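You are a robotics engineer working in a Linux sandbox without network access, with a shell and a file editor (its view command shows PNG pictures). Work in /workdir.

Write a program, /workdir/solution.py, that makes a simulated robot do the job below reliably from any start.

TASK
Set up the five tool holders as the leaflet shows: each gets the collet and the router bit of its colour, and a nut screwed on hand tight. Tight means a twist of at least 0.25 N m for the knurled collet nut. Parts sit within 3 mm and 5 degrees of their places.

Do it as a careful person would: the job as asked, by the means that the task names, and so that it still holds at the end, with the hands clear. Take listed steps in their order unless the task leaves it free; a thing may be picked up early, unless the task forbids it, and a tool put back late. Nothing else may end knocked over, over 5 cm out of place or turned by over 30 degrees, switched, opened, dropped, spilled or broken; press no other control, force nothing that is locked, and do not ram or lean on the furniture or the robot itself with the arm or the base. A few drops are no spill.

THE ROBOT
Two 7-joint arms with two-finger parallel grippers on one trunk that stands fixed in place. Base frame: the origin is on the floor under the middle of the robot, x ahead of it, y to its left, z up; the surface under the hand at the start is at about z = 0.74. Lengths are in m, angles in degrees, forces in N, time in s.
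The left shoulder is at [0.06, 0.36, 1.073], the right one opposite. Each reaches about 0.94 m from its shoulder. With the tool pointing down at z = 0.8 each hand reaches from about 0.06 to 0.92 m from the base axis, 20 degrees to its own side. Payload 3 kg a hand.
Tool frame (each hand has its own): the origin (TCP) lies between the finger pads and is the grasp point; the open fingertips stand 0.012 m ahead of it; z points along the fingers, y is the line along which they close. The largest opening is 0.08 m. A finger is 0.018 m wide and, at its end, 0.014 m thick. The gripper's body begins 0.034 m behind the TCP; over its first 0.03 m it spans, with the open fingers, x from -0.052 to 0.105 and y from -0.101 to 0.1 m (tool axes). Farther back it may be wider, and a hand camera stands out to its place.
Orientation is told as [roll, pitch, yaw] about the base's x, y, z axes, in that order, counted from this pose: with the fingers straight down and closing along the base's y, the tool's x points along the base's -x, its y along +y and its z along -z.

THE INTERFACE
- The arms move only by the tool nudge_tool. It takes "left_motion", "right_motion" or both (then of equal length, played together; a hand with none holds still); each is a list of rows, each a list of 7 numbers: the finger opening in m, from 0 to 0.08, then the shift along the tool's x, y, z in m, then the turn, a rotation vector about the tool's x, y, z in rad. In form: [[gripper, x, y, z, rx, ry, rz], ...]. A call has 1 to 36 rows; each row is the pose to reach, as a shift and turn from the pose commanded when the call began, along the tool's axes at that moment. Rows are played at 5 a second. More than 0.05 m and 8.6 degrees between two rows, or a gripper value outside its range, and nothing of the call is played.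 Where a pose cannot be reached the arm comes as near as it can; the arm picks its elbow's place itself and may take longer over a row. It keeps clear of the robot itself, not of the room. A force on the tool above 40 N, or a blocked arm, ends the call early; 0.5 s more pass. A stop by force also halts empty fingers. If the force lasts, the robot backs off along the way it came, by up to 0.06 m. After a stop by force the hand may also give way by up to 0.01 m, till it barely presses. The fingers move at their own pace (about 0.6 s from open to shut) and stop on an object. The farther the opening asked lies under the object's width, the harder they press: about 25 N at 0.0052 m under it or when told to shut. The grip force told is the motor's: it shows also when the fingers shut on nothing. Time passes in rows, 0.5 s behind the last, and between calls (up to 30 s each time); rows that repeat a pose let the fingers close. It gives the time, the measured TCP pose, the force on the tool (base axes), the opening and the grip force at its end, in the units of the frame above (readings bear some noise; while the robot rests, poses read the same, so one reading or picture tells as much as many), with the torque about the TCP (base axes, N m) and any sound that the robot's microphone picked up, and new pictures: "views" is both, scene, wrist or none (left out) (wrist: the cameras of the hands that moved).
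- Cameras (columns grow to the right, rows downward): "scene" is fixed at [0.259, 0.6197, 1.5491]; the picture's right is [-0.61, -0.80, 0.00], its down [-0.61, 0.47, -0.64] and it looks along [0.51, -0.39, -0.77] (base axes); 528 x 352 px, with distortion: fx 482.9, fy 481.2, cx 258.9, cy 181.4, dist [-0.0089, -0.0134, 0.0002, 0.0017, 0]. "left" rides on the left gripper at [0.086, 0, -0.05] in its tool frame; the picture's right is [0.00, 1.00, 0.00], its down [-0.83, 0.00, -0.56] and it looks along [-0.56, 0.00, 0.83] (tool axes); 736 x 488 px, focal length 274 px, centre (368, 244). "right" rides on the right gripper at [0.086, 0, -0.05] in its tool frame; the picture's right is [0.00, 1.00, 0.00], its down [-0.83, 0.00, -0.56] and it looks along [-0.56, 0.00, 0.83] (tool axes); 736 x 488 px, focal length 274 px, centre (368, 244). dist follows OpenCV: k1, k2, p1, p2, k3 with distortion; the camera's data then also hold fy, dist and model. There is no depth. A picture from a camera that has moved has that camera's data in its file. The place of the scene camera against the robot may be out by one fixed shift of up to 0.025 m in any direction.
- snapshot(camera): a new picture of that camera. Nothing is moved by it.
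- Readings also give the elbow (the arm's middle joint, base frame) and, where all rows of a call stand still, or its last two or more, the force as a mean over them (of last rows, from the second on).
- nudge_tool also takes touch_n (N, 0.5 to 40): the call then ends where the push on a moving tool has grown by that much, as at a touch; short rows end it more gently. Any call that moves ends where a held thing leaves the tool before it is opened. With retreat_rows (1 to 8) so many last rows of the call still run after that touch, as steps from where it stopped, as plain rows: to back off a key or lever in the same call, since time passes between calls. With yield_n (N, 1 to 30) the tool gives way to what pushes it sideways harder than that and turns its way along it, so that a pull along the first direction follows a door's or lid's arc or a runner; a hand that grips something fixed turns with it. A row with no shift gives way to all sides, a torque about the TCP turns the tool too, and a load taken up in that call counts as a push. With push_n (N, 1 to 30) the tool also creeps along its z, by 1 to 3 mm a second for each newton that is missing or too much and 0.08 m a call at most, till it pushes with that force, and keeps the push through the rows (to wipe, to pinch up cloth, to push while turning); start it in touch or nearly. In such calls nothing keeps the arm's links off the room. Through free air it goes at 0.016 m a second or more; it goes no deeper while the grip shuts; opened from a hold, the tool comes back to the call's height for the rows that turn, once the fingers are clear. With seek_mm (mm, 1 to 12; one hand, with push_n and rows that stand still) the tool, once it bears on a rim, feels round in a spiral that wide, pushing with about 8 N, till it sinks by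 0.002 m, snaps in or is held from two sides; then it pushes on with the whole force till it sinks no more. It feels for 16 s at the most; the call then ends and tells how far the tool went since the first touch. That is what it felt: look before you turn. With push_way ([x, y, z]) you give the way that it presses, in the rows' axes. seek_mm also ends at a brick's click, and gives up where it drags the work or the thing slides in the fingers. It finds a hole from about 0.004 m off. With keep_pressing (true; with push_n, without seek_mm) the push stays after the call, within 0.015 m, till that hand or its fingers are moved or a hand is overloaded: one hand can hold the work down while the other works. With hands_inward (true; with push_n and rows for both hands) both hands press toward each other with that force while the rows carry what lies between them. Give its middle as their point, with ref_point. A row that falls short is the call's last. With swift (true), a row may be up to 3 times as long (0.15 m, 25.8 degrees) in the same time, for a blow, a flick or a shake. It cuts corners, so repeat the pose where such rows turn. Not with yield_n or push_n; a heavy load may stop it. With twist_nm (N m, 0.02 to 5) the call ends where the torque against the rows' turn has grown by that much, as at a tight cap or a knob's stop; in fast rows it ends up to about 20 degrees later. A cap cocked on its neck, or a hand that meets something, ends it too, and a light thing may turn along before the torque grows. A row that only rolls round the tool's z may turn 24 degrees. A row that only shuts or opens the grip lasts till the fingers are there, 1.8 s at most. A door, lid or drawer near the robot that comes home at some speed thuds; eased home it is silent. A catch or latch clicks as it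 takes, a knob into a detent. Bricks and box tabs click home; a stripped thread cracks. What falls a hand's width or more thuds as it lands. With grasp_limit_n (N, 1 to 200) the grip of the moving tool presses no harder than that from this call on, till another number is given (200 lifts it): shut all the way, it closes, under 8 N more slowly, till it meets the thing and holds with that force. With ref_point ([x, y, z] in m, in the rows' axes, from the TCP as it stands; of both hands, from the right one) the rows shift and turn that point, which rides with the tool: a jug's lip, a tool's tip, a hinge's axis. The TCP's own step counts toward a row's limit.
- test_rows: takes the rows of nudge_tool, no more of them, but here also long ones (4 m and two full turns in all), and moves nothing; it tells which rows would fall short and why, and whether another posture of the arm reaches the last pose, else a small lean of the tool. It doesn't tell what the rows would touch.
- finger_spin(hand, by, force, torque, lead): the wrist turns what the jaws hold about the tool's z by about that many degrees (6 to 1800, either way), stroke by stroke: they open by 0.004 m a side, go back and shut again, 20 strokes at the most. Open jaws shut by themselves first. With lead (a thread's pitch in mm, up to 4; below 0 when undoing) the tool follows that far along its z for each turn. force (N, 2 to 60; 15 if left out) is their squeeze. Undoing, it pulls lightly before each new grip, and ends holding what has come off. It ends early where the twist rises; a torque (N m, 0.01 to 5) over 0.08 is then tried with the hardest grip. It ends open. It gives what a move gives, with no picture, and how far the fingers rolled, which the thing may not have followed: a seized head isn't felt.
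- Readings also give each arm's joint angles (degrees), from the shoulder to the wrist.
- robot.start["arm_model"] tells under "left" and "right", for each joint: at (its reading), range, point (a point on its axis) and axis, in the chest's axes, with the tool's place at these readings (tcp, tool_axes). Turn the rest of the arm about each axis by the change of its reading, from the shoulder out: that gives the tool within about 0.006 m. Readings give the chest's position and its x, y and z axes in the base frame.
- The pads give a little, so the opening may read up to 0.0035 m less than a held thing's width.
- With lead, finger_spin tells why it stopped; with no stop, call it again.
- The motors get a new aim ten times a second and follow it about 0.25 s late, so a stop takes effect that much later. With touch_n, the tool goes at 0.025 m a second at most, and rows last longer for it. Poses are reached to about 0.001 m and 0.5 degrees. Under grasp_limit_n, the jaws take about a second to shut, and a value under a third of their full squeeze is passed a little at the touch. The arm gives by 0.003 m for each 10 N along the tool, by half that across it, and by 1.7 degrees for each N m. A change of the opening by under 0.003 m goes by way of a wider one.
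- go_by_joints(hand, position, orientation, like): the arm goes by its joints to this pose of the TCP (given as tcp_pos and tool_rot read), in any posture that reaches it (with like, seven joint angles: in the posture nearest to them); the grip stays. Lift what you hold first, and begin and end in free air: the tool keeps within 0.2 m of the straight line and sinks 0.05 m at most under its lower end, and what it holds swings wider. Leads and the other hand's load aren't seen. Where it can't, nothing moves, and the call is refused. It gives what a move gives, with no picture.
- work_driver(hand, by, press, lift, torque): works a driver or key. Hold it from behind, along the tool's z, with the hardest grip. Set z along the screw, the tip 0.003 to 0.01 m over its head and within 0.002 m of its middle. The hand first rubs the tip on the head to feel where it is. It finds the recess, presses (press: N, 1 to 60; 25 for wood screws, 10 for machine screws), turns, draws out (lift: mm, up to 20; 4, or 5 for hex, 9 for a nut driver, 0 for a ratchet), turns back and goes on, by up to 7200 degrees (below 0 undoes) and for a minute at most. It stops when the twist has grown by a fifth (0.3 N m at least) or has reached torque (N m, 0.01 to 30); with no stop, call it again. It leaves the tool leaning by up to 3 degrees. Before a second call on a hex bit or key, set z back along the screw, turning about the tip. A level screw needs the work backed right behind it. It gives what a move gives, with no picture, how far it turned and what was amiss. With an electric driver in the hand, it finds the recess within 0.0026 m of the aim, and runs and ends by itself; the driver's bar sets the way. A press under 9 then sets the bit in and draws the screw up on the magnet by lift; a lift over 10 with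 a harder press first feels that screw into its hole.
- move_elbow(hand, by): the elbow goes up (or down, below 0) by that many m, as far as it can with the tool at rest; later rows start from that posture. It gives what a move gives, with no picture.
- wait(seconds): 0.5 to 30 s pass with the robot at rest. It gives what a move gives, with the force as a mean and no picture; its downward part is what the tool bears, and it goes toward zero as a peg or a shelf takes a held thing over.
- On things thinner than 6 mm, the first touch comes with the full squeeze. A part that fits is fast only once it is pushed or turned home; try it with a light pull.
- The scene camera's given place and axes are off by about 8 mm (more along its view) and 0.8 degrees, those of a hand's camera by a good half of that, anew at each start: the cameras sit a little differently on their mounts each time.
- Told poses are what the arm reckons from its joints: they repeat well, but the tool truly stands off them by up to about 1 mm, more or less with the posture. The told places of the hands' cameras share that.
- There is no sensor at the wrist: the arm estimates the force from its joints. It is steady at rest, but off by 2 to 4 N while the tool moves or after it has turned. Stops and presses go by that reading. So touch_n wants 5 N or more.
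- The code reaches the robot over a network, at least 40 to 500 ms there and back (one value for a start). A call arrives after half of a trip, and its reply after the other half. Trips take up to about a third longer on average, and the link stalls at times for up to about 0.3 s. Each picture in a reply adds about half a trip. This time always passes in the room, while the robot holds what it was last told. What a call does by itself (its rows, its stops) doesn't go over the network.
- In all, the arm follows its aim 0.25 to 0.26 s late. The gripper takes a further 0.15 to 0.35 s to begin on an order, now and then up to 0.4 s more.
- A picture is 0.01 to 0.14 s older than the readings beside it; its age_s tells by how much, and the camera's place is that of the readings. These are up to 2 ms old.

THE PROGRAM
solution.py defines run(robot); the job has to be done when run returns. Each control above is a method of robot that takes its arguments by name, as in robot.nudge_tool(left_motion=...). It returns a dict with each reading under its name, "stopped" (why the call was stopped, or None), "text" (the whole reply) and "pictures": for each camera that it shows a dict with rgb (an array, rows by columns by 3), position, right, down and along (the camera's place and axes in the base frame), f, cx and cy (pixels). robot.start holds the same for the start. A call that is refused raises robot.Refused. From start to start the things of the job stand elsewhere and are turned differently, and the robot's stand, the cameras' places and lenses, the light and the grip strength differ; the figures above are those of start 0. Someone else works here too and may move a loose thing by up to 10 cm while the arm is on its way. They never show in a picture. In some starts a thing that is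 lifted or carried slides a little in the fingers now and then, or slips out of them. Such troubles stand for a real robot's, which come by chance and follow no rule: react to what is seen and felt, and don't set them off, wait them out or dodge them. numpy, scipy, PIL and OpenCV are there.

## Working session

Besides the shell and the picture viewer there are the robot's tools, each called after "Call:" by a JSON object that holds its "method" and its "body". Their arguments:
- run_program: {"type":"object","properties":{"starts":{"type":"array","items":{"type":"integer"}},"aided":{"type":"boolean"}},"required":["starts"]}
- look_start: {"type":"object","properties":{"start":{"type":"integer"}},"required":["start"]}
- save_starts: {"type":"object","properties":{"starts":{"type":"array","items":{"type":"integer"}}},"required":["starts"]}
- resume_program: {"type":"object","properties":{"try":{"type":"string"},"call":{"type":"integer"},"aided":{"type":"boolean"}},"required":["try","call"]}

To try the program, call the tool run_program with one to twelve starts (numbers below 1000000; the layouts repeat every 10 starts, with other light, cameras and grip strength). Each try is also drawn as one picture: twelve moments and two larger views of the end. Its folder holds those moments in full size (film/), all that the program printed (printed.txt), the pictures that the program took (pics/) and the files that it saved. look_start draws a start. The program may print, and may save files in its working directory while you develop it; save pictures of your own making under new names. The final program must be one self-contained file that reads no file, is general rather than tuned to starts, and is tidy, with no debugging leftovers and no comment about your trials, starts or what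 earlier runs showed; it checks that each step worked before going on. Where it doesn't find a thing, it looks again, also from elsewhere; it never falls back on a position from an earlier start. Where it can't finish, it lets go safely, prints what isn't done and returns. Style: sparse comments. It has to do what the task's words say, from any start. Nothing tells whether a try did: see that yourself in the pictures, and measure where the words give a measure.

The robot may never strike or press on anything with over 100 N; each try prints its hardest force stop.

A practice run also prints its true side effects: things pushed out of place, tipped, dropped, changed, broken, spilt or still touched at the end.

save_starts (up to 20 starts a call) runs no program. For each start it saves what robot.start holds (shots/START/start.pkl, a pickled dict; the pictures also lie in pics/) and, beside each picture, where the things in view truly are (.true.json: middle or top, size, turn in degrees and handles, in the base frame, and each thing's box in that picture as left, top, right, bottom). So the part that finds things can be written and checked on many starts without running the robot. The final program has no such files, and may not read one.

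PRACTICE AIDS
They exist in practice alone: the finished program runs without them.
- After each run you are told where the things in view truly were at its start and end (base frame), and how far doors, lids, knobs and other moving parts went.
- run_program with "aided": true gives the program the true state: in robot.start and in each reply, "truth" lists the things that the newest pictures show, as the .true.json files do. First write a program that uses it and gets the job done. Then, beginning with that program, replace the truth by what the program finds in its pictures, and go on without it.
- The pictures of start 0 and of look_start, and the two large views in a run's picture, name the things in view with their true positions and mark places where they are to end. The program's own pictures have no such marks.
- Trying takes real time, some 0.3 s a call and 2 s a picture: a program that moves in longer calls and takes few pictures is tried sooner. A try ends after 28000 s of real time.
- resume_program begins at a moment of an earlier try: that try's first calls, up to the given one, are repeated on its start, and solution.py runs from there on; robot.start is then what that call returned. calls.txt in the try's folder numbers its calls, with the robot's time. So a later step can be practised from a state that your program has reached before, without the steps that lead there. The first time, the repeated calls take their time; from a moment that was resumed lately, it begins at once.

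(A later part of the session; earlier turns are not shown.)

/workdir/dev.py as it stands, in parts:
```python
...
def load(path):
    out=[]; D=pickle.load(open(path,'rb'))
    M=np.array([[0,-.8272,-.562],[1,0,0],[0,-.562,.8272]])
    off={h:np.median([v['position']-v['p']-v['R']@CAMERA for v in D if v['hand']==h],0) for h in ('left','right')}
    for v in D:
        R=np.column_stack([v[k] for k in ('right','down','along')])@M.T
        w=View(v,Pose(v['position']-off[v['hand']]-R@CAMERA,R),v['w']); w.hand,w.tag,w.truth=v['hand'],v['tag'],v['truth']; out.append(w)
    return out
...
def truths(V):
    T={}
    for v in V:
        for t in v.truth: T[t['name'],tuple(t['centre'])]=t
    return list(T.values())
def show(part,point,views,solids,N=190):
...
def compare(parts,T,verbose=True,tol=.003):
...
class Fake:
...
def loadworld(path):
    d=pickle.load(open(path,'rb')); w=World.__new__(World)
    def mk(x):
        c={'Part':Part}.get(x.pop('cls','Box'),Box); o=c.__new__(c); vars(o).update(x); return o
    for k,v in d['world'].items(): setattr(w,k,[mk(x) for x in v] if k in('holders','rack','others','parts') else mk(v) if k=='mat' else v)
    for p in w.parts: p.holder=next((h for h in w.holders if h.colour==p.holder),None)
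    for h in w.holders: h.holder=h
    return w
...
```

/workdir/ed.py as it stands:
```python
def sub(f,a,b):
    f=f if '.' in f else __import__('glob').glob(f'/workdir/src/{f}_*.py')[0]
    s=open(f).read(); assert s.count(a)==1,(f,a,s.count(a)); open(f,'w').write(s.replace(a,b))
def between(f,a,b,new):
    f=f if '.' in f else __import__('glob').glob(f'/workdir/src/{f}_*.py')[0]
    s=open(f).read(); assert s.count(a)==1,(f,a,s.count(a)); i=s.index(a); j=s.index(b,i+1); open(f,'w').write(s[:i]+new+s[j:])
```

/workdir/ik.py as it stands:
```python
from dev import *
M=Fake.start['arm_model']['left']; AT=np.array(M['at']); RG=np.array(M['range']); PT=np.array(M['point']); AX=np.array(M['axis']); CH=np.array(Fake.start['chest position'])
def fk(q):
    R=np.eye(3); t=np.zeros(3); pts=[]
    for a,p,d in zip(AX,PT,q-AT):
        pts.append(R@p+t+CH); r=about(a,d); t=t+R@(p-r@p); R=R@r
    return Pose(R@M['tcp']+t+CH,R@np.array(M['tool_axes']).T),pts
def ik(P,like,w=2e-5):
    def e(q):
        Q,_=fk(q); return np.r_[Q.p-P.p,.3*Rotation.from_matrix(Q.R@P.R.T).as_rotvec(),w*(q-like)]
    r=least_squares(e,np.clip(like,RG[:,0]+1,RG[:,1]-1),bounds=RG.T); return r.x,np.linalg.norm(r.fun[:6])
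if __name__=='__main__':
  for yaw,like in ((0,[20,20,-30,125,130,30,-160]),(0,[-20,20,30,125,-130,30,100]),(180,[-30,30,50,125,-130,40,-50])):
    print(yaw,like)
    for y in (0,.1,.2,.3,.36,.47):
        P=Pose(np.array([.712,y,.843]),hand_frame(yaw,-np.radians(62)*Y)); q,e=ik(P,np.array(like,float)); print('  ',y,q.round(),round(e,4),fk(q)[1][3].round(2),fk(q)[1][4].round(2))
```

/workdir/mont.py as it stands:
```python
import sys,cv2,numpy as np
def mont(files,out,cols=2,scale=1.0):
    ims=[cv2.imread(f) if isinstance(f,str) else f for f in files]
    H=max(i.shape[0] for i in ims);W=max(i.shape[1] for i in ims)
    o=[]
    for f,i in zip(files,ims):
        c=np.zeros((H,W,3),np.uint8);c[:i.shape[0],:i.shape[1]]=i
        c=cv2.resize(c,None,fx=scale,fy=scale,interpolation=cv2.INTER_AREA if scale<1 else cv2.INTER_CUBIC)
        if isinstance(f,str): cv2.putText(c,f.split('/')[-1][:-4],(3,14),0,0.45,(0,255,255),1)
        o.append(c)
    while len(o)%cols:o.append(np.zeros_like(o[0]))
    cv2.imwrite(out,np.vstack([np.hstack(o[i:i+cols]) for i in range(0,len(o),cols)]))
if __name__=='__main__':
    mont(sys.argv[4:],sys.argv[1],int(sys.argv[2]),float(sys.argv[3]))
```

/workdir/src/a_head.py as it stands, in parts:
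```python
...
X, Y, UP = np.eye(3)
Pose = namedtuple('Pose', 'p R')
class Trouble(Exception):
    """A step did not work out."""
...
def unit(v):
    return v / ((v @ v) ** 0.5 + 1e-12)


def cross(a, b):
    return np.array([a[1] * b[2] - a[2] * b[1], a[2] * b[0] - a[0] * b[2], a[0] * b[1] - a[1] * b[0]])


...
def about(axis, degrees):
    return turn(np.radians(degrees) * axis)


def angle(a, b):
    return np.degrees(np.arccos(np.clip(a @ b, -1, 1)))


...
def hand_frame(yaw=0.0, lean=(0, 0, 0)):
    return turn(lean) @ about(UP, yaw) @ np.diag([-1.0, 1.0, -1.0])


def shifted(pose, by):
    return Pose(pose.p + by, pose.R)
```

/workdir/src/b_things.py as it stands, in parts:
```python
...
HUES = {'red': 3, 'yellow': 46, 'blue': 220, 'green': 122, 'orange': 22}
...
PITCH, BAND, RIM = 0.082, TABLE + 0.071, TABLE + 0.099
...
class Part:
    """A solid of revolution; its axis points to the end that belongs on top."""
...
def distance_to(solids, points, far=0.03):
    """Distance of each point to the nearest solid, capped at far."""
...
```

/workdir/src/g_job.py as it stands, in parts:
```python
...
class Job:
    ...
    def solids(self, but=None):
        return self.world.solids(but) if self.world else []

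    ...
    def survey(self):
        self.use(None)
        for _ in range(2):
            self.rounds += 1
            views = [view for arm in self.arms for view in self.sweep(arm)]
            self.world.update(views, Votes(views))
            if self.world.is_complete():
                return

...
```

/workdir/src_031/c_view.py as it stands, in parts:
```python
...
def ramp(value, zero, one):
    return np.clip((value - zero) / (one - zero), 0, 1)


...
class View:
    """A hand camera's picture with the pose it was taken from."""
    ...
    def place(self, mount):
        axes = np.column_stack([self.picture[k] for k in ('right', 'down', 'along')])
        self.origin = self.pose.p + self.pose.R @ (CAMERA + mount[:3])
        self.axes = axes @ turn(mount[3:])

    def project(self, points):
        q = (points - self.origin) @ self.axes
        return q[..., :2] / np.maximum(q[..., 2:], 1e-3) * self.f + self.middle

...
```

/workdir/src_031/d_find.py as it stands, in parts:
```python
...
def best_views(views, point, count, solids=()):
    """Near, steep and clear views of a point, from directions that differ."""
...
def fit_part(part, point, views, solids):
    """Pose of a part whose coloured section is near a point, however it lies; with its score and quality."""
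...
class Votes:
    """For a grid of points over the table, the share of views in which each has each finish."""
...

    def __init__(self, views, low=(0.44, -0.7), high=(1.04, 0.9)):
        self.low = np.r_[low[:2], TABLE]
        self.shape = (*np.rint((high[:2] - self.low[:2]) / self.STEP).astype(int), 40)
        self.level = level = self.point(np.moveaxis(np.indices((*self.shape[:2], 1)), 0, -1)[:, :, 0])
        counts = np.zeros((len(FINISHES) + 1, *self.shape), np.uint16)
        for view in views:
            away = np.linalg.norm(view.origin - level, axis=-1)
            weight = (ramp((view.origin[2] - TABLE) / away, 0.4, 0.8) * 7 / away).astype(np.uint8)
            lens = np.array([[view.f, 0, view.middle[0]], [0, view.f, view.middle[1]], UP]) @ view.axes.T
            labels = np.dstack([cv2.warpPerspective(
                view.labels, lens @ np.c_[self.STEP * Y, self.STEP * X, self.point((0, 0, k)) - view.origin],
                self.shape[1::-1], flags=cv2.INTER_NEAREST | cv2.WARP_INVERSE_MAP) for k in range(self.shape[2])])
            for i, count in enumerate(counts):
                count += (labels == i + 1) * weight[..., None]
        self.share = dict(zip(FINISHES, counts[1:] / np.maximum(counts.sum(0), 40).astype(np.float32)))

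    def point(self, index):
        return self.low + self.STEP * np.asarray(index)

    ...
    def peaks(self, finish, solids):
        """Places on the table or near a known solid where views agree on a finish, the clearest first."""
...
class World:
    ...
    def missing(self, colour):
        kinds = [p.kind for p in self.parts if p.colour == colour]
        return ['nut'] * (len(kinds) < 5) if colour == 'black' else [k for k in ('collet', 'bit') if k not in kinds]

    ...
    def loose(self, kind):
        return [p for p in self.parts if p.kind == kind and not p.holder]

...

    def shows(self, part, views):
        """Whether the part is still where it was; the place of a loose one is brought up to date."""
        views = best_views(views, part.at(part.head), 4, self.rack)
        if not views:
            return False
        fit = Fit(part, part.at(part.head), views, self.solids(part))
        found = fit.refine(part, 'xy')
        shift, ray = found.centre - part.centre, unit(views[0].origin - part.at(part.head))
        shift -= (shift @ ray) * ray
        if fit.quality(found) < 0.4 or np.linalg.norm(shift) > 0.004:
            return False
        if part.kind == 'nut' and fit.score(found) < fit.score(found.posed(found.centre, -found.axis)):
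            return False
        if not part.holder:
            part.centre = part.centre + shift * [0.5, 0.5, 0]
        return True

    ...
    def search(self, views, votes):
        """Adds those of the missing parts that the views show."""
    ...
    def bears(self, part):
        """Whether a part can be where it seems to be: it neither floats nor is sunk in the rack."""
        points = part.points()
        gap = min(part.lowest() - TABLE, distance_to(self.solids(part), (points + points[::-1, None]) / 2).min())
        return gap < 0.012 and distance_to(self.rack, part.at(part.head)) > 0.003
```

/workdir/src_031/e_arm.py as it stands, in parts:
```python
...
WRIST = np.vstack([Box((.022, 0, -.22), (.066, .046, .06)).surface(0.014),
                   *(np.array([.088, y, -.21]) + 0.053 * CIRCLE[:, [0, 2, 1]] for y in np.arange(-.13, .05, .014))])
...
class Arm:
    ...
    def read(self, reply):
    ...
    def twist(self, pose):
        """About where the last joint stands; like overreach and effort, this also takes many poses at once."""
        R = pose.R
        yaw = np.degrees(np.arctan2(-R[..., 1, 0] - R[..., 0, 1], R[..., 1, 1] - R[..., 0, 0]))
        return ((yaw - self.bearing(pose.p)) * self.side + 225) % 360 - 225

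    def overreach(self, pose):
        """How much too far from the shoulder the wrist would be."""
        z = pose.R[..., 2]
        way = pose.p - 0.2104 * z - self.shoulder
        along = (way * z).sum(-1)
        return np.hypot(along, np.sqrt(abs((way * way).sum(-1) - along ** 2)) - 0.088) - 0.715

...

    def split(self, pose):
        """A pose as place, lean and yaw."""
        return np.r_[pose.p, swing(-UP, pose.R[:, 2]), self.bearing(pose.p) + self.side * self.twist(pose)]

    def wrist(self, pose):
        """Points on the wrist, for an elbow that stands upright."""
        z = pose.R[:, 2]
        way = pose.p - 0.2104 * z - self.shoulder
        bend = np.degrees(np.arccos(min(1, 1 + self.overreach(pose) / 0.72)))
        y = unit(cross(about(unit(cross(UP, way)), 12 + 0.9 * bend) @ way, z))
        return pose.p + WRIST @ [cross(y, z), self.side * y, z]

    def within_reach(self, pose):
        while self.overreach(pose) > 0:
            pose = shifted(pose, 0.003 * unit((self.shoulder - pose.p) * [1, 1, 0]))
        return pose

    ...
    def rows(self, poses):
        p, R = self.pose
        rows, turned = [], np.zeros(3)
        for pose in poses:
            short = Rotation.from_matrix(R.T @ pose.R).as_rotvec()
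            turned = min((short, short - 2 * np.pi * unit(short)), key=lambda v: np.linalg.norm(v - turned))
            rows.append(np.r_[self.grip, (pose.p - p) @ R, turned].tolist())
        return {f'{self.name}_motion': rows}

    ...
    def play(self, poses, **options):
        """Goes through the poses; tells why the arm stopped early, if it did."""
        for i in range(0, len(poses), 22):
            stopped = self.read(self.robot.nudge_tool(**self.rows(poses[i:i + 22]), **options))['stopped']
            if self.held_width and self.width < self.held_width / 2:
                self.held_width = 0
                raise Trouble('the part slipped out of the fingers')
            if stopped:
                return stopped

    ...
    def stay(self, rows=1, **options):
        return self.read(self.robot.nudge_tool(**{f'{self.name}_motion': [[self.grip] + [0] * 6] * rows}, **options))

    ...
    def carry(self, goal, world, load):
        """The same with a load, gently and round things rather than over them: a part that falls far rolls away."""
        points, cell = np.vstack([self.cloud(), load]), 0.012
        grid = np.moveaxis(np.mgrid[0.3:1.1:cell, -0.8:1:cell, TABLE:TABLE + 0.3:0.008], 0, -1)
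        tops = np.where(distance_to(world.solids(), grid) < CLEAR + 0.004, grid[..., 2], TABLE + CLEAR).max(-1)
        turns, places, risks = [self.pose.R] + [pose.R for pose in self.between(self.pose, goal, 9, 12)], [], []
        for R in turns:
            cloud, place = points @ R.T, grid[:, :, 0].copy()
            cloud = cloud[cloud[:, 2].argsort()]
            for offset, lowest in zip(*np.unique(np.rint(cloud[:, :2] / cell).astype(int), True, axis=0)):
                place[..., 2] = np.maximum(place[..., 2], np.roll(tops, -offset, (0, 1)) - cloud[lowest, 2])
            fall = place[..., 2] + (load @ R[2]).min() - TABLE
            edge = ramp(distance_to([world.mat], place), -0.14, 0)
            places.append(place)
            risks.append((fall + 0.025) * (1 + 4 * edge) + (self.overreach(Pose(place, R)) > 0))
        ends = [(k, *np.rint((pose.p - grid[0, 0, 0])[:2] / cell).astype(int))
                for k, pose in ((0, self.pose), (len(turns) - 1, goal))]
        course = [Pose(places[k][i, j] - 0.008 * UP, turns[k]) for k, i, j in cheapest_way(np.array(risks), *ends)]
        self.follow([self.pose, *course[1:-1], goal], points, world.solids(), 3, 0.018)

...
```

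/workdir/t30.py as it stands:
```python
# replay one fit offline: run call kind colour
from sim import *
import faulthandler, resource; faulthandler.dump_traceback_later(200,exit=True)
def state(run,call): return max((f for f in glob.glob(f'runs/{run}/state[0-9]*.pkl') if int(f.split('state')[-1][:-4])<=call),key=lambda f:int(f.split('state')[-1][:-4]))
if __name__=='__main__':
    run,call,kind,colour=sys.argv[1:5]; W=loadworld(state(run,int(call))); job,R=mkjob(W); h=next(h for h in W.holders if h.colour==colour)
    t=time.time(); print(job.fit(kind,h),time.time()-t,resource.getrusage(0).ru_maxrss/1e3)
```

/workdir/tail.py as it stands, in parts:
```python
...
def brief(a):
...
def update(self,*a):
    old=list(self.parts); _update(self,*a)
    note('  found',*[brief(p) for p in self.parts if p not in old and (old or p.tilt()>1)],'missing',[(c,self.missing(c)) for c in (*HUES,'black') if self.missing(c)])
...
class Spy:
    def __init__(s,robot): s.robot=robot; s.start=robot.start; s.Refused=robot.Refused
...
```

View /workdir/v/a.png

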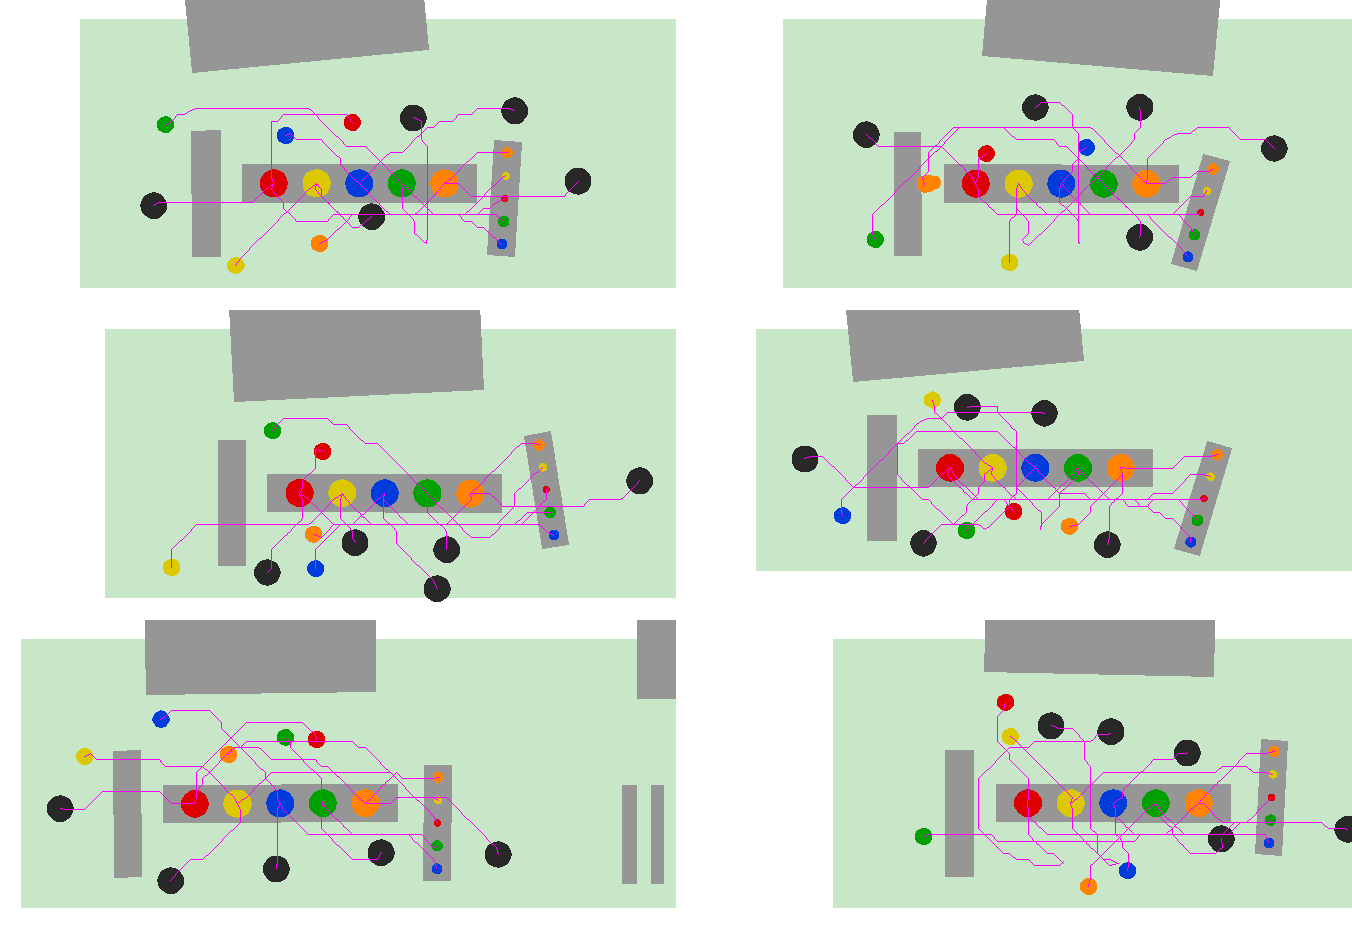

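```bash
cd /workdir && cat > t33.py <<'EOF'
from dev import *
rows=pickle.load(open('joints.pkl','rb'))
import collections
n=0
for h,p,r,q,s in rows:
    if abs(q[4])>100 or abs(q[2])>75:
        n+=1
        if n%12==0: print(h,p,r,q)
print(n)
EOF
OPENBLAS_NUM_THREADS=1 python t33.py; for f in runs/03[1-5]_*/log.txt; do python - $f <<'EOF'
import sys,re,numpy as np
n=0;first=None
for l in open(sys.argv[1]):
    m=re.match(r'\s+\. (\d+) ([lr])\s+(\[.*?\]) (\[.*?\]) w .* q \[(.*?)\]',l)
    if m:
        q=np.array(m[5].split(),float)
        if abs(q[4])>100 or abs(q[2])>75: n+=1; first=first or l[:130]
if n: print(sys.argv[1],n,first.strip())
EOF
done
```

```text
l [0.7123, 0.2127, 0.9584] [0.6, -70.2, -25.6] [  16.   20.   -5.  119.  155.   32. -161.]
l [0.664, 0.3743, 0.9347] [-0.3, -39.9, 0.2] [ -44.   23.   35.  123. -108.    2.   91.]
l [0.6708, 0.378, 0.9126] [0.4, -45.2, -5.5] [ -63.   38.   55.  121. -130.   11.   96.]
l [0.7244, 0.3307, 0.935] [0.0, 0.0, 75.7] [-54.  70.  83.  94. -70.  82. 113.]
l [0.5828, 0.1213, 0.77] [-0.2, 47.9, 179.9] [   9.   35.   16.  124. -136.   34.  -30.]
l [0.4496, 0.381, 1.0401] [0.1, -0.2, 0.0] [-136.   36.  135.  148.  -28.   62.   20.]
l [0.6645, 0.3278, 0.9347] [-0.4, -39.8, -5.2] [ -80.   75.   84.  130. -116.   50.   60.]
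l [0.4503, 0.3799, 1.0407] [0.3, 0.2, -0.2] [-103.   73.  116.  144.  -59.   91.   45.]
r [0.6699, -0.2636, 0.9321] [-0.3, -39.7, 10.1] [ -45.   29.   47.  122. -104.   10.   82.]
r [0.6714, -0.1388, 0.8103] [0.0, -44.7, -0.1] [ -20.   45.   40.  114. -126.   34.  119.]
l [0.6205, 0.314, 0.7748] [0.0, 48.2, -179.9] [ -55.   52.   52.  129. -156.   37.  -59.]
l [0.6159, 0.2903, 0.8462] [-0.3, -0.2, -95.1] [-64.  71.  78. 119. -78.  71. -44.]
l [0.7204, 0.2906, 0.8891] [0.2, -59.9, -5.4] [ -68.   79.   74.  120. -154.   42.   85.]
l [0.7013, 0.2915, 0.9353] [0.0, 0.3, 179.0] [ -54.   83.   93.   99.  -82.   92. -136.]
l [0.6638, 0.2901, 0.9034] [-0.1, -55.2, 0.0] [ 83.  58. -70. 126. 149.  27. -96.]
180
runs/033_start38/log.txt 5 . 44 l  [0.5369, -0.1084, 0.7959] [0.0, 47.7, -178.7] w 0.0801 F [1.4, -0.8, -1.3] q [  33   42   17  107 -101   43  -48]
runs/034_start30/log.txt 24 . 450 l  [0.4894, 0.2755, 0.9639] [0.2, 0.0, -82.4] w 0.0802 F [-2.2, 1.2, 0.4] q [-107   20  117  146  -25   46  -53]
runs/034_start31/log.txt 8 . 312 l  [0.7022, -0.0375, 0.8943] [-4.7, -66.5, -40.3] w 0.0297 F [1.4, 3.2, -1.3] q [  42   40  -12   97  148   28 -146]
runs/034_start32/log.txt 4 . 683 l  [0.5832, 0.134, 0.7695] [-0.1, -27.9, 0.6] w 0.0336 F [-0.9, -1.7, -1.0] q [  17   35    1  120 -102    9  118]
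runs/034_start34/log.txt 31 . 252 l  [0.7205, 0.3112, 0.8904] [0.0, -60.0, -5.0] w 0.0304 F [0.4, -6.1, -1.6] q [ -67   71   71  119 -154   37   93]
runs/034_start35/log.txt 49 . 199 l  [0.6205, 0.314, 0.7748] [0.0, 48.2, -179.9] w 0.0302 F [1.0, -0.7, -1.3] q [ -55   52   52  129 -156   37  -59]
runs/034_start36/log.txt 2 . 311 l  [0.5569, 0.1486, 0.9715] [25.3, 7.1, -64.5] w 0.0796 F [1.6, -3.2, -2.4] q [113  55 -88 132  46  44 -68]
runs/034_start37/log.txt 14 . 256 r  [0.5358, -0.1792, 0.7961] [-0.5, 47.7, 179.4] w 0.0801 F [-0.6, 0.0, 4.0] q [   2   24   19  138 -144   34  -23]
runs/034_start38/log.txt 12 . 951 r  [0.6714, -0.1388, 0.8103] [0.0, -44.7, -0.1] w 0.0 F [1.0, -4.4, -4.6] q [ -20   45   40  114 -126   34  119]
runs/034_start39/log.txt 31 . 538 l  [0.6478, 0.3524, 0.8451] [32.7, -58.6, -61.0] w 0.0176 F [-1.0, 0.8, -2.8] q [   8   25  -12  131  142   46 -178]
```

```bash
cd /workdir && cat > t34.py <<'EOF'
import glob,re,sys,numpy as np
np.set_printoptions(precision=3,suppress=True)
out=[]
for f in sorted(sum((glob.glob(f'runs/{r}_*/log.txt') for r in sys.argv[1:]),[])):
    drop=None;what=None
    for l in open(f):
        if m:=re.match(r'< pick <(\w+ \w+)',l): what=m[1]
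        if 'left the tool' in l:
            p=np.array(re.search(r'\[([^\]]*)\]',l.split('}')[-1])[1].replace(',',' ').split(),float); drop=(what,p,'INJ' in l)
        if drop and l.startswith('  found'):
            c=[(np.array(m[0].split(),float),int(m[1]),int(m[2])) for m in re.findall(r'<'+drop[0]+r' \[([^\]]*)\] t(\d+) h(-?\d+)>',l)]
            c.sort(key=lambda c:np.linalg.norm(c[0]-drop[1]))
            out.append((drop[0].split()[1],f[5:16],drop,c[:1])); drop=None
for k,f,d,c in sorted(out,key=lambda o:(o[0],o[2][1][2])):
    print(f[:3]+f[-2:],d[0][:3],k[:3],'' if d[2] else 'REAL',(d[1]*1e3).astype(int),*( (((c[0][0]-d[1])[:2]*1e3).astype(int),f'z{c[0][0][2]*1e3:.0f} t{c[0][1]}') if c else ['-']))
EOF
python t34.py 031 034
```

```text
03430 gre bit REAL [610 105 798] [ 19 -26] z749 t88
03432 ora bit REAL [ 791 -130  819] [209 -30] z750 t88
03434 blu bit  [636 160 844] [  0 -23] z785 t0
03434 yel bit  [779 232 845] [-3 20] z747 t88
03439 red bit  [659 -44 845] [-8 10] z746 t88
03436 blu bit  [ 792 -163  848] [-4 14] z749 t88
03138 yel bit REAL [ 791 -201  849] [ 0 -2] z747 t88
03438 yel bit  [ 792 -200  853] [ 12 -17] z747 t88
03435 red bit  [648 184 854] [ 5 14] z746 t88
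03433 yel bit  [707 148 858] [ -1 -35] z786 t0
03437 yel bit  [ 780 -127  874] [ 0 10] z747 t88
03438 ora bit  [ 803 -235  877] [ 16 -65] z793 t0
03434 gre bit  [660  52 880] [16 26] z749 t88
03435 blu bit  [647 -26 882] [-29  56] z749 t88
03432 ora bit  [ 786 -121  886] [25  1] z750 t88
03438 red bit  [660 -91 887] [ 4 -3] z746 t88
03433 red bit  [714 286 888] [-51  10] z746 t88
03439 blu bit  [780  17 891] [-17 -28] z784 t0
03439 yel bit  [675 260 907] [-15 -16] z784 t0
03433 blu bit  [723 115 909] [ -6 -17] z787 t0
03437 gre bit  [ 676 -220  911] [-16 -17] z785 t0
03430 yel bit  [681 216 940] [-142   17] z747 t88
03430 gre bit  [684  40 942] [-42  51] z749 t88
03433 ora bit  [768  -5 957] [ -33 -121] z750 t88
03430 blu bit  [696 135 957] [-101  -23] z749 t88
03435 gre bit  [708 112 957] [-79 -29] z749 t88
03430 red bit  [721 323 958] [-40  71] z746 t88
03437 ora bit  [ 720 -254  958] [107  54] z750 t88
03432 yel bit  [721 192 958] [-69 -47] z747 t88
03437 blu bit  [ 707 -104  959] [-77 -27] z749 t88
03431 red col REAL [642 233 798] [-61  23] z754 t86
03431 ora col  [839 232 800] [-33   9] z754 t82
03439 yel col  [852 255 802] [0 1] z760 t0
03438 gre col  [647 206 811] [  19 -100] z754 t82
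03132 yel col REAL [660 434 813] [-3 41] z761 t0
03432 yel col  [659 351 815] [ 0 43] z780 t0
03436 gre col  [815 172 819] [ 4 -9] z754 t82
03132 blu col REAL [659 215 824] [-3 19] z760 t0
03436 ora col  [864  16 839] [-6 19] z754 t82
03132 yel col REAL [659 258 853] [-13   8] z754 t82
03434 blu col  [828 388 858] [19 34] z754 t82
03434 gre col  [783 236 859] [13 13] z760 t0
03438 blu col  [659   3 872] [-16  -8] z760 t0
03433 red col  [768 323 889] [-56 -24] z754 t82
03439 blu col  [719 209 889] [0 0] z832 t0
03435 yel col  [737 291 890] [165 -28] z754 t82
03431 red col  [706 256 891] [-183  365] z759 t73
03435 blu col  [743 207 893] [79  6] z762 t123
03434 bla nut  [625 303 782] [ 6 30] z753 t0
03438 bla nut  [ 755 -391  783] [-27 -27] z753 t0
03432 bla nut REAL [828 134 784] [-31   8] z753 t0
03435 bla nut REAL [603 330 784] [-1 -1] z753 t0
03137 bla nut REAL [ 846 -285  788] [15 14] z753 t0
03438 bla nut REAL [626 172 810] [-18  10] z753 t0
03430 bla nut  [ 695 -128  813] [  -3 -104] z753 t180
03138 bla nut REAL [625   4 832] [-27 -24] z753 t0
03435 bla nut REAL [640 344 840] [-18 -22] z753 t0
03432 bla nut  [647 160 857] [ -1 -17] z753 t0
03434 bla nut  [732  70 858] [-23 665] z752 t0
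03437 bla nut  [631 -63 863] [-6  5] z753 t0
03438 bla nut  [798 -62 880] -
03435 bla nut  [785 177 901] [ 23 -23] z753 t0
03437 bla nut  [721  73 903] [0 0] z848 t0
03435 bla nut  [672  76 926] [-37 -48] z753 t180
03435 bla nut  [721 291 928] [7 0] z882 t111
03137 bla nut REAL [687  23 942] [-82 -55] z753 t0
03439 bla nut  [720 208 942] [-157    9] z765 t90
03433 bla nut  [768 240 945] -
```

```bash
cd /workdir && cp -r src src_035 && cat > e1.py <<'EOF'
from ed import *
between('e','    def overreach(self, pose):','    def split(self, pose):','''    def stretch(self, pose):
        """From the shoulder to the wrist: the way along the tool, and across it."""
        z = pose.R[..., 2]
        way = pose.p - 0.2104 * z - self.shoulder
        along = (way * z).sum(-1)
        return along, np.sqrt(abs((way * way).sum(-1) - along ** 2)) - 0.088

    def overreach(self, pose):
        return np.hypot(*self.stretch(pose)) - 0.715

    def fold(self, pose):
        """Angle between the forearm and the line from the shoulder to the wrist."""
        return 12 + 0.9 * np.degrees(np.arccos(np.minimum(1, 1 + self.overreach(pose) / 0.72)))

    def effort(self, pose):
        over, twist, tilt = self.overreach(pose), self.twist(pose), np.arccos(np.clip(-pose.R[..., 2, 2], -1, 1))
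        bend = 90 - np.degrees(np.arctan2(*self.stretch(pose))) - self.fold(pose)
        possible = (over < 0) & (-195 < twist) & (twist < 105) & (tilt < np.radians(72)) & (bend > -28)
        return np.where(possible, abs(twist) / 250 + tilt ** 2 + ramp(over, -0.025, 0) + ramp(bend, 10, -40), np.inf)

''')
sub('e','''        """About where the last joint stands; like overreach and effort, this also takes many poses at once."""''','''        """About where the last joint stands; like the measures below, this also takes many poses at once."""''')
between('e','        bend = np.degrees(np.arccos(min(1,','        return pose.p + WRIST','''        level = unit(cross(UP, way))
        y = cross(about(level, self.fold(pose)) @ way, z)
        y = unit(y * np.sign(y @ level) + 0.1 * level)
''')
between('e','        return {f\'{self.name}_motion\': rows}','            if self.held_width and','''        return rows

    def send(self, control, rows, **options):
        try:
            return control(**{f'{self.name}_motion': rows}, **options)
        except self.robot.Refused as refusal:
            raise Trouble(refusal) from refusal

    def reaches(self, pose):
        above = self.within_reach(shifted(pose, 0.06 * UP))
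        reply = self.send(self.robot.test_rows, self.rows(self.between(self.pose, above, 0.1, 20) + [pose]))
        return 'short' not in reply['text']

    def play(self, poses, **options):
        """Goes through the poses; tells why the arm stopped early, if it did."""
        for i in range(0, len(poses), 22):
            stopped = self.read(self.send(self.robot.nudge_tool, self.rows(poses[i:i + 22]), **options))['stopped']
''')
sub('e',"self.read(self.robot.nudge_tool(**{f'{self.name}_motion': [[self.grip] + [0] * 6] * rows}, **options))","self.read(self.send(self.robot.nudge_tool, [[self.grip] + [0] * 6] * rows, **options))")
EOF
python e1.py; cat > t35.py <<'EOF'
from dev import *
import ik as IK
a=Arm(Fake(),'left'); out=[]
def axis6(q):
    R=np.eye(3)
    for ax,d in list(zip(IK.AX,q-IK.AT))[:5]: R=R@about(ax,d)
    return R@IK.AX[5]
for h,p,r,q,s in pickle.load(open('joints.pkl','rb')):
    if h!='l' or abs(q[4])>90 or abs(q[2])>70 or p[2]>.95: continue
    pose=Pose(np.array(p),Rotation.from_euler('xyz',r,degrees=True).as_matrix()@hand_frame())
    z=pose.R[:,2]; way=pose.p-.2104*z-a.shoulder; level=unit(cross(UP,way)); y=cross(about(level,a.fold(pose))@way,z)
    t=axis6(q); t*=np.sign(t@level)
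    y2=unit(cross(way,z))
    out.append((q[5],angle(t,unit(y)),angle(t,unit(y*np.sign(y@level)+.1*level)),angle(t,y2),angle(t,unit(y*np.sign(y@level)+.3*y2)),angle(t,unit(y*(y@level>0)+.3*y2))))
out=np.array(out)
for lo,hi in ((-35,-15),(-15,0),(0,15),(15,30),(30,50),(50,100)):
    s=out[(out[:,0]>=lo)&(out[:,0]<hi)]; print(lo,len(s),*[np.percentile(s[:,k],[50,90,99]).round() for k in range(1,6)])
EOF
OPENBLAS_NUM_THREADS=1 python t35.py; ls -la runs/034_*/state.pkl
```

```text
-35 426 [135. 171. 178.] [ 35.  71. 107.] [16. 36. 60.] [23. 48. 81.] [16. 36. 60.]
-15 234 [ 72. 150. 176.] [ 87. 121. 128.] [15. 45. 53.] [54. 84. 90.] [15. 45. 53.]
0 576 [ 8. 26. 41.] [  3.  16. 131.] [ 9. 23. 40.] [ 3. 15. 92.] [ 3. 15. 36.]
15 817 [ 5. 10. 33.] [ 4. 10. 32.] [11. 19. 35.] [ 5. 12. 28.] [ 5. 12. 28.]
30 1535 [ 5. 16. 33.] [ 5. 16. 33.] [ 5. 17. 33.] [ 5. 16. 33.] [ 5. 16. 33.]
50 1588 [ 4. 12. 32.] [ 4. 12. 31.] [ 5. 15. 33.] [ 4. 12. 29.] [ 4. 12. 29.]
-rw-r--r-- 1 agent agent 289647774 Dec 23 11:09 runs/034_start30/state.pkl
-rw-r--r-- 1 agent agent 369632414 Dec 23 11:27 runs/034_start32/state.pkl
-rw-r--r-- 1 agent agent 427972477 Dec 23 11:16 runs/034_start33/state.pkl
-rw-r--r-- 1 agent agent 356669099 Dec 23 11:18 runs/034_start34/state.pkl
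-rw-r--r-- 1 agent agent 437699909 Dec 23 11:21 runs/034_start35/state.pkl
-rw-r--r-- 1 agent agent 327496177 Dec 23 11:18 runs/034_start37/state.pkl
-rw-r--r-- 1 agent agent 692672250 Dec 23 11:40 runs/034_start38/state.pkl
-rw-r--r-- 1 agent agent 290763954 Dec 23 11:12 runs/034_start39/state.pkl
```

```bash
cd /workdir && cat > e2.py <<'EOF'
from ed import *
sub('e',"y = unit(y * np.sign(y @ level) + 0.1 * level)","y = unit(y * (y @ level > 0) + 0.3 * unit(cross(way, z)))")
sub('e','''"""Points on the wrist, for an elbow that stands upright."""''','''"""Points on the wrist; the elbow stands upright unless the wrist is bent back."""''')
sub('e','''        turns, places, risks = [self.pose.R]''','''        hazard = world.hazard(grid[:, :, 0])
        turns, places, risks = [self.pose.R]''')
sub('e','''            edge = ramp(distance_to([world.mat], place), -0.14, 0)
''','')
sub('e','(1 + 4 * edge)','hazard')
sub('d','''    def shows(self, part, views):''','''    def hazard(self, places):
        """How hard a part dropped at each place would be to get back: by an edge, by a wall or beyond the rack."""
        edge = ramp(distance_to([self.mat], places), -0.11, 0)
        wall = ramp(distance_to(self.rack + self.others, places, 0.07), 0.07, 0.02)
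        return 1 + 7 * edge + 1.2 * wall + 1.5 * ramp(places[..., 0] - self.rack[0].centre[0], 0, 0.04)

    def shows(self, part, views):''')
sub('d',"def __init__(self, views, low=(0.44, -0.7), high=(1.04, 0.9)):","def __init__(self, views, rack=None, low=(0.44, -0.7), high=(1.04, 0.9)):")
sub('d','''            for i, count in enumerate(counts):''','''            if rack:
                labels *= self.STEP * np.arange(self.shape[2]) >= self.shadow(rack, view.origin)[..., None]
            for i, count in enumerate(counts):''')
sub('d','''    def point(self, index):''','''    def shadow(self, rack, origin):
        """Up to what height the rack with its holders hides each place from a camera."""
        eye, places = (origin - rack.centre) @ rack.R, (self.level - rack.centre) @ rack.R
        stretch = np.maximum(1 - places[..., 0] / eye[0], 1)
        hidden = (stretch > 1) & (abs(eye[1] + (places[..., 1] - eye[1]) / stretch) < rack.half[1])
        return hidden * (eye[2] + (RIM - origin[2]) * stretch)

    def point(self, index):''')
sub('g',"self.world.update(views, Votes(views))","self.world.update(views, Votes(views, self.world.rack[0]))")
EOF
python e2.py; cat > t36.py <<'EOF'
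# extract surveys of a run into small pickles
from dev import *
import re,os
os.makedirs('sv',exist_ok=True)
for r in sys.argv[1:]:
    d=pickle.load(open(f'runs/{r}/state.pkl','rb'))
    calls=[int(m) for m in re.findall(r'> survey +\[call (\d+)',open(f'runs/{r}/log.txt').read())]
    for c in calls:
        V=[v for v in d['views'] if v['call']>c][:20]
        if len(V)==20 and V[9]['hand']=='left' and V[19]['hand']=='right' and V[10]['hand']=='right': pickle.dump(dict(views=V,cal=d['cal']),open(f'sv/{r}_{c}.pkl','wb'))
    print(r,calls); del d
EOF
df -h . | tail -1; OPENBLAS_NUM_THREADS=1 python t36.py 034_start38 034_start33 034_start35 034_start37; grep -n "found\|INJECTED" runs/034_start38/log.txt | cut -c1-200 | tail -12
```

```text
/dev/vda        252G   15G   67G  18% /
034_start38 [84, 160, 242, 347, 412, 522, 628, 792, 955, 958, 1032, 1082, 1149, 1215, 1285, 1366, 1502, 1586, 1720, 1838, 1939]
034_start33 [161, 304, 372, 468, 583, 682, 777, 848, 1029, 1153, 1256]
034_start35 [115, 267, 446, 541, 648, 733, 858, 987, 1147, 1240, 1346, 1408]
034_start37 [159, 293, 391, 464, 534, 608, 717, 796, 899, 982]
1754:  found <red bit [0.6398 0.0195 0.7443] t89 h5> <green collet [0.6685 0.106  0.7544] t82 h-117> missing []
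1871:    1500 [ 0.7554 -0.3918  0.7836] INJECTED left the tool
1932:  found <black nut [ 0.7281 -0.4197  0.753 ] t0 h0> <green collet [0.6675 0.1057 0.7544] t82 h-113> missing []
1977:    1584 [ 0.7981 -0.062   0.8804] INJECTED left the tool
2040:  found <green collet [0.6683 0.1056 0.7544] t82 h-118> missing [('black', ['nut'])]
2090:  found <green collet [0.6675 0.1063 0.7544] t82 h-113> missing [('black', ['nut'])]
2200:  found <black nut [0.6077 0.1835 0.753 ] t0 h0> <green collet [0.6678 0.1056 0.7544] t82 h-115> missing [('black', ['nut'])]
2253:  found <green collet [0.6677 0.1055 0.7544] t82 h-115> missing [('black', ['nut'])]
2334:  found <green collet [0.6677 0.1062 0.7544] t82 h-113> missing [('black', ['nut'])]
2381:  found <green collet [0.6678 0.1059 0.7544] t82 h-115> missing [('black', ['nut'])]
2443:  found <green collet [0.6677 0.1056 0.7544] t82 h-114> missing [('black', ['nut'])]
2492:  found <green collet [0.6686 0.1061 0.7544] t82 h-119> missing [('black', ['nut'])]
```

```bash
cd /workdir && cat > t37.py <<'EOF'
# replay surveys with/without shadow
from t30 import *
faulthandler.cancel_dump_traceback_later()
def loadsv(f):
    d=pickle.load(open(f,'rb')); V=[]
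    for v in d['views']:
        w=View(v,Pose(v['p'],v['R']),v['w']); w.hand,w.truth=v['hand'],v['truth']; w.place(d['cal'][w.hand][0]); w.white=d['cal'][w.hand][1]; V.append(w)
    r,c=f[3:-4].rsplit('_',1); return V,state(r,int(c))
if __name__=='__main__':
  for f in sys.argv[2:]:
    V,s=loadsv(f)
    for shadow in map(int,sys.argv[1]):
        W=loadworld(s); W.parts=[p for p in W.parts if p.holder or p.kind!='nut']; t=time.time(); W.update(V,Votes(V,W.rack[0] if shadow else None))
        print(f[3:-4],shadow,round(time.time()-t),'s',len(W.others),[(c,W.missing(c)) for c in (*HUES,'black') if W.missing(c)])
        compare([p for p in W.parts if not p.holder],truths(V),False)
EOF
OPENBLAS_NUM_THREADS=1 python t37.py 01 sv/034_start38_1586.pkl sv/034_start38_1720.pkl sv/034_start38_1838.pkl sv/034_start38_1939.pkl
```

```text
034_start38_1586 0 32 s 4 [('black', ['nut'])]
034_start38_1586 1 31 s 4 [('black', ['nut'])]
034_start38_1720 0 32 s 4 [('black', ['nut'])]
034_start38_1720 1 29 s 4 [('black', ['nut'])]
034_start38_1838 0 30 s 4 [('black', ['nut'])]
034_start38_1838 1 27 s 4 [('black', ['nut'])]
034_start38_1939 0 33 s 4 [('black', ['nut'])]
034_start38_1939 1 29 s 4 [('black', ['nut'])]
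```

```bash
cd /workdir && cat > t38.py <<'EOF'
from t37 import *
V,s=loadsv(sys.argv[1]); W=loadworld(s); p=np.array([.787,.035,.753])
print([(t['name'],t['centre'],t['tilt']) for t in truths(V) if 'nut' in t['name']])
vt=Votes(V,W.rack[0]); i=np.rint((p-vt.low)/vt.STEP).astype(int)
print(vt.share['black'][i[0]-5:i[0]+6,i[1],:7].round(2).T)
print(vt.peaks('black',W.solids()))
ch=best_views(V,p,4,W.solids()); print([(V.index(v),v.origin.round(2)) for v in ch])
if ch:
    b,sc,q=fit_part(Part('nut','black',p),p,ch,W.solids()); print(brief(b),sc,q,W.bears(b))
ims=[]
for k in (2,3,7,8,9,12,17,18):
    im=V[k].rgb[...,::-1].copy(); cv2.circle(im,V[k].project(p).astype(int).clip(-999,999),25,(255,0,255),2); ims.append(cv2.resize(im,None,fx=.5,fy=.5))
cv2.imwrite('v/a.png',np.vstack([np.hstack(ims[:4]),np.hstack(ims[4:])]))
EOF
OPENBLAS_NUM_THREADS=1 python t38.py sv/034_start38_1586.pkl
```

```text
[('knurled collet nut', [0.845, 0.121, 0.753], 0), ('knurled collet nut', [0.605, 0.18, 0.753], 0), ('knurled collet nut', [0.787, 0.035, 0.753], 180), ('knurled collet nut', [0.844, 0.0, 0.753], 0), ('knurled collet nut', [0.72, -0.154, 0.848], 0)]
[[0.72 1.   1.   1.   1.   0.93 0.94 0.93 1.   1.   0.97]
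 [0.86 1.   1.   1.   1.   1.   0.94 0.89 0.96 0.96 0.88]
 [0.86 0.95 0.95 0.89 1.   0.95 0.85 0.89 0.87 0.9  0.91]
 [0.81 1.   1.   0.93 0.93 0.89 0.89 0.89 0.89 0.94 0.94]
 [0.86 1.   0.93 0.89 0.89 0.89 0.89 0.88 0.93 0.9  0.94]
 [0.86 1.   0.93 0.93 0.93 0.93 0.88 0.93 0.93 0.94 0.82]
 [0.86 0.93 0.93 0.93 0.93 0.88 0.93 0.93 0.93 0.94 0.94]]
[array([0.676, 0.672, 0.764]), array([0.716, 0.608, 0.752]), array([0.608, 0.656, 0.752]), array([0.6  , 0.572, 0.776]), array([0.788, 0.044, 0.752]), array([0.644, 0.544, 0.78 ]), array([0.552, 0.612, 0.78 ]), array([0.896, 0.58 , 0.752]), array([0.992, 0.564, 0.764]), array([1.02 , 0.292, 0.868]), array([0.868, 0.644, 0.78 ]), array([0.828, 0.604, 0.752]), array([0.48 , 0.288, 0.784]), array([0.836, 0.004, 0.78 ]), array([0.772, 0.136, 0.752]), array([ 0.988, -0.688,  0.752]), array([ 0.476, -0.172,  0.76 ]), array([0.844, 0.12 , 0.78 ]), array([0.756, 0.224, 0.756])]
[(2, array([0.68, 0.02, 1.05])), (7, array([0.88, 0.07, 1.07])), (6, array([0.7 , 0.22, 1.05])), (16, array([ 0.71, -0.24,  1.05]))]
<black nut [0.788 0.035 0.753] t180 h0> 11.661956592764515 0.4053359565921194 True
```

View /workdir/v/a.png

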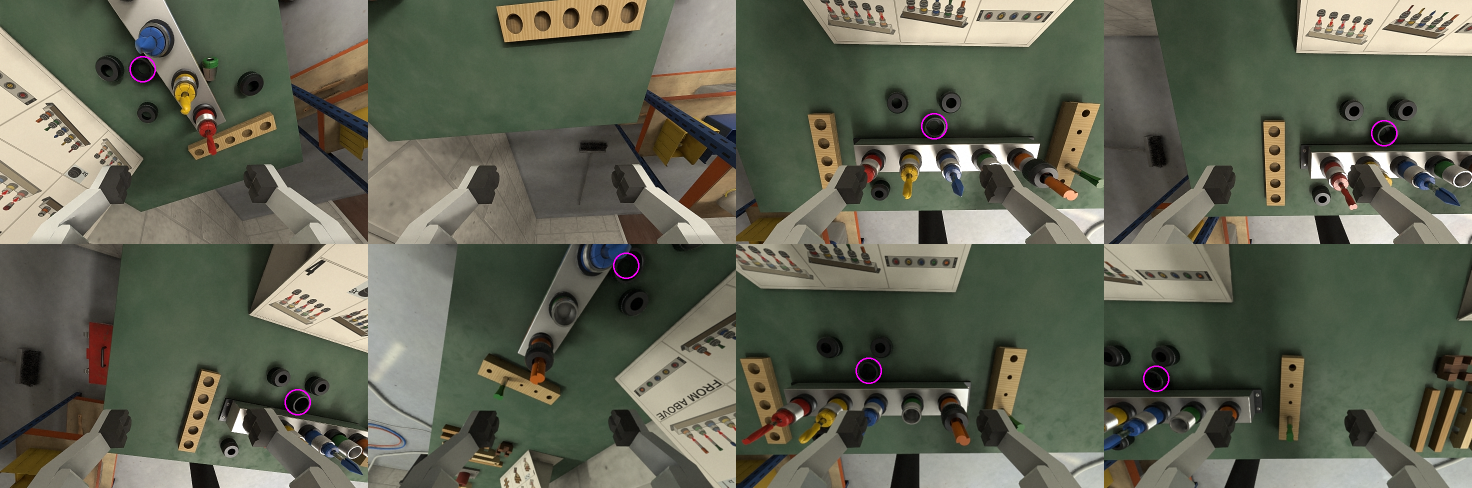

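```bash
cd /workdir && cat > t38.py <<'EOF'
from t37 import *
V,s=loadsv(sys.argv[1]); W=loadworld(s); p=np.array([.787,.035,.753])
for sh in (None,W.rack[0]):
  vt=Votes(V,sh)
  for q in vt.peaks('black',W.solids()):
    if distance_to([W.mat],q)<.02:
        ch=best_views(V,q,4,W.solids())
        if len(ch)>1: b,sc,ql=fit_part(Part('nut','black',q),q,ch,W.solids()); print(bool(sh),q,brief(b),round(sc,1),round(ql,2),W.bears(b))
ch=best_views(V,p,4,W.solids());b,sc,q=fit_part(Part('nut','black',p),p,ch,W.solids())
ims=[np.hstack(show(b,p,ch,W.solids()))]
n=W.loose('nut')[0]; ims.append(np.hstack(show(n,n.centre,best_views(V,n.centre,4,W.rack),W.solids(n))))
cv2.imwrite('v/a.png',np.vstack(ims))
EOF
OPENBLAS_NUM_THREADS=1 python t38.py sv/034_start38_1586.pkl
```

```text
False [0.644 0.544 0.78 ] <black nut [0.652 0.531 0.811] t68 h-103> 7.6 0.08 False
False [0.792 0.04  0.756] <black nut [0.787 0.038 0.758] t157 h44> 11.0 0.31 True
False [0.992 0.564 0.764] <black nut [0.974 0.564 0.77 ] t135 h145> 4.0 0.21 True
False [0.836 0.004 0.78 ] <black nut [ 0.844 -0.     0.756] t0 h0> 0.1 -0.09 True
False [ 0.988 -0.688  0.752] <black nut [ 0.976 -0.687  0.766] t73 h-89> 2.1 0.35 True
False [0.844 0.12  0.78 ] <black nut [0.848 0.125 0.756] t0 h0> -0.0 0.26 True
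True [0.788 0.044 0.752] <black nut [0.785 0.039 0.753] t180 h0> 11.0 0.28 True
True [0.644 0.544 0.78 ] <black nut [0.652 0.531 0.811] t68 h-103> 7.6 0.08 False
True [0.992 0.564 0.764] <black nut [0.974 0.564 0.77 ] t135 h145> 4.0 0.21 True
True [0.836 0.004 0.78 ] <black nut [ 0.844 -0.     0.756] t0 h0> 0.1 -0.09 True
True [0.772 0.136 0.752] <black nut [0.752 0.152 0.753] t0 h0> 1.3 0.22 False
True [ 0.988 -0.688  0.752] <black nut [ 0.976 -0.687  0.766] t73 h-89> 2.1 0.35 True
True [0.844 0.12  0.78 ] <black nut [0.848 0.125 0.756] t0 h0> -0.0 0.26 True
True [0.756 0.224 0.756] <black nut [0.745 0.218 0.763] t118 h-89> 4.2 0.32 False
```

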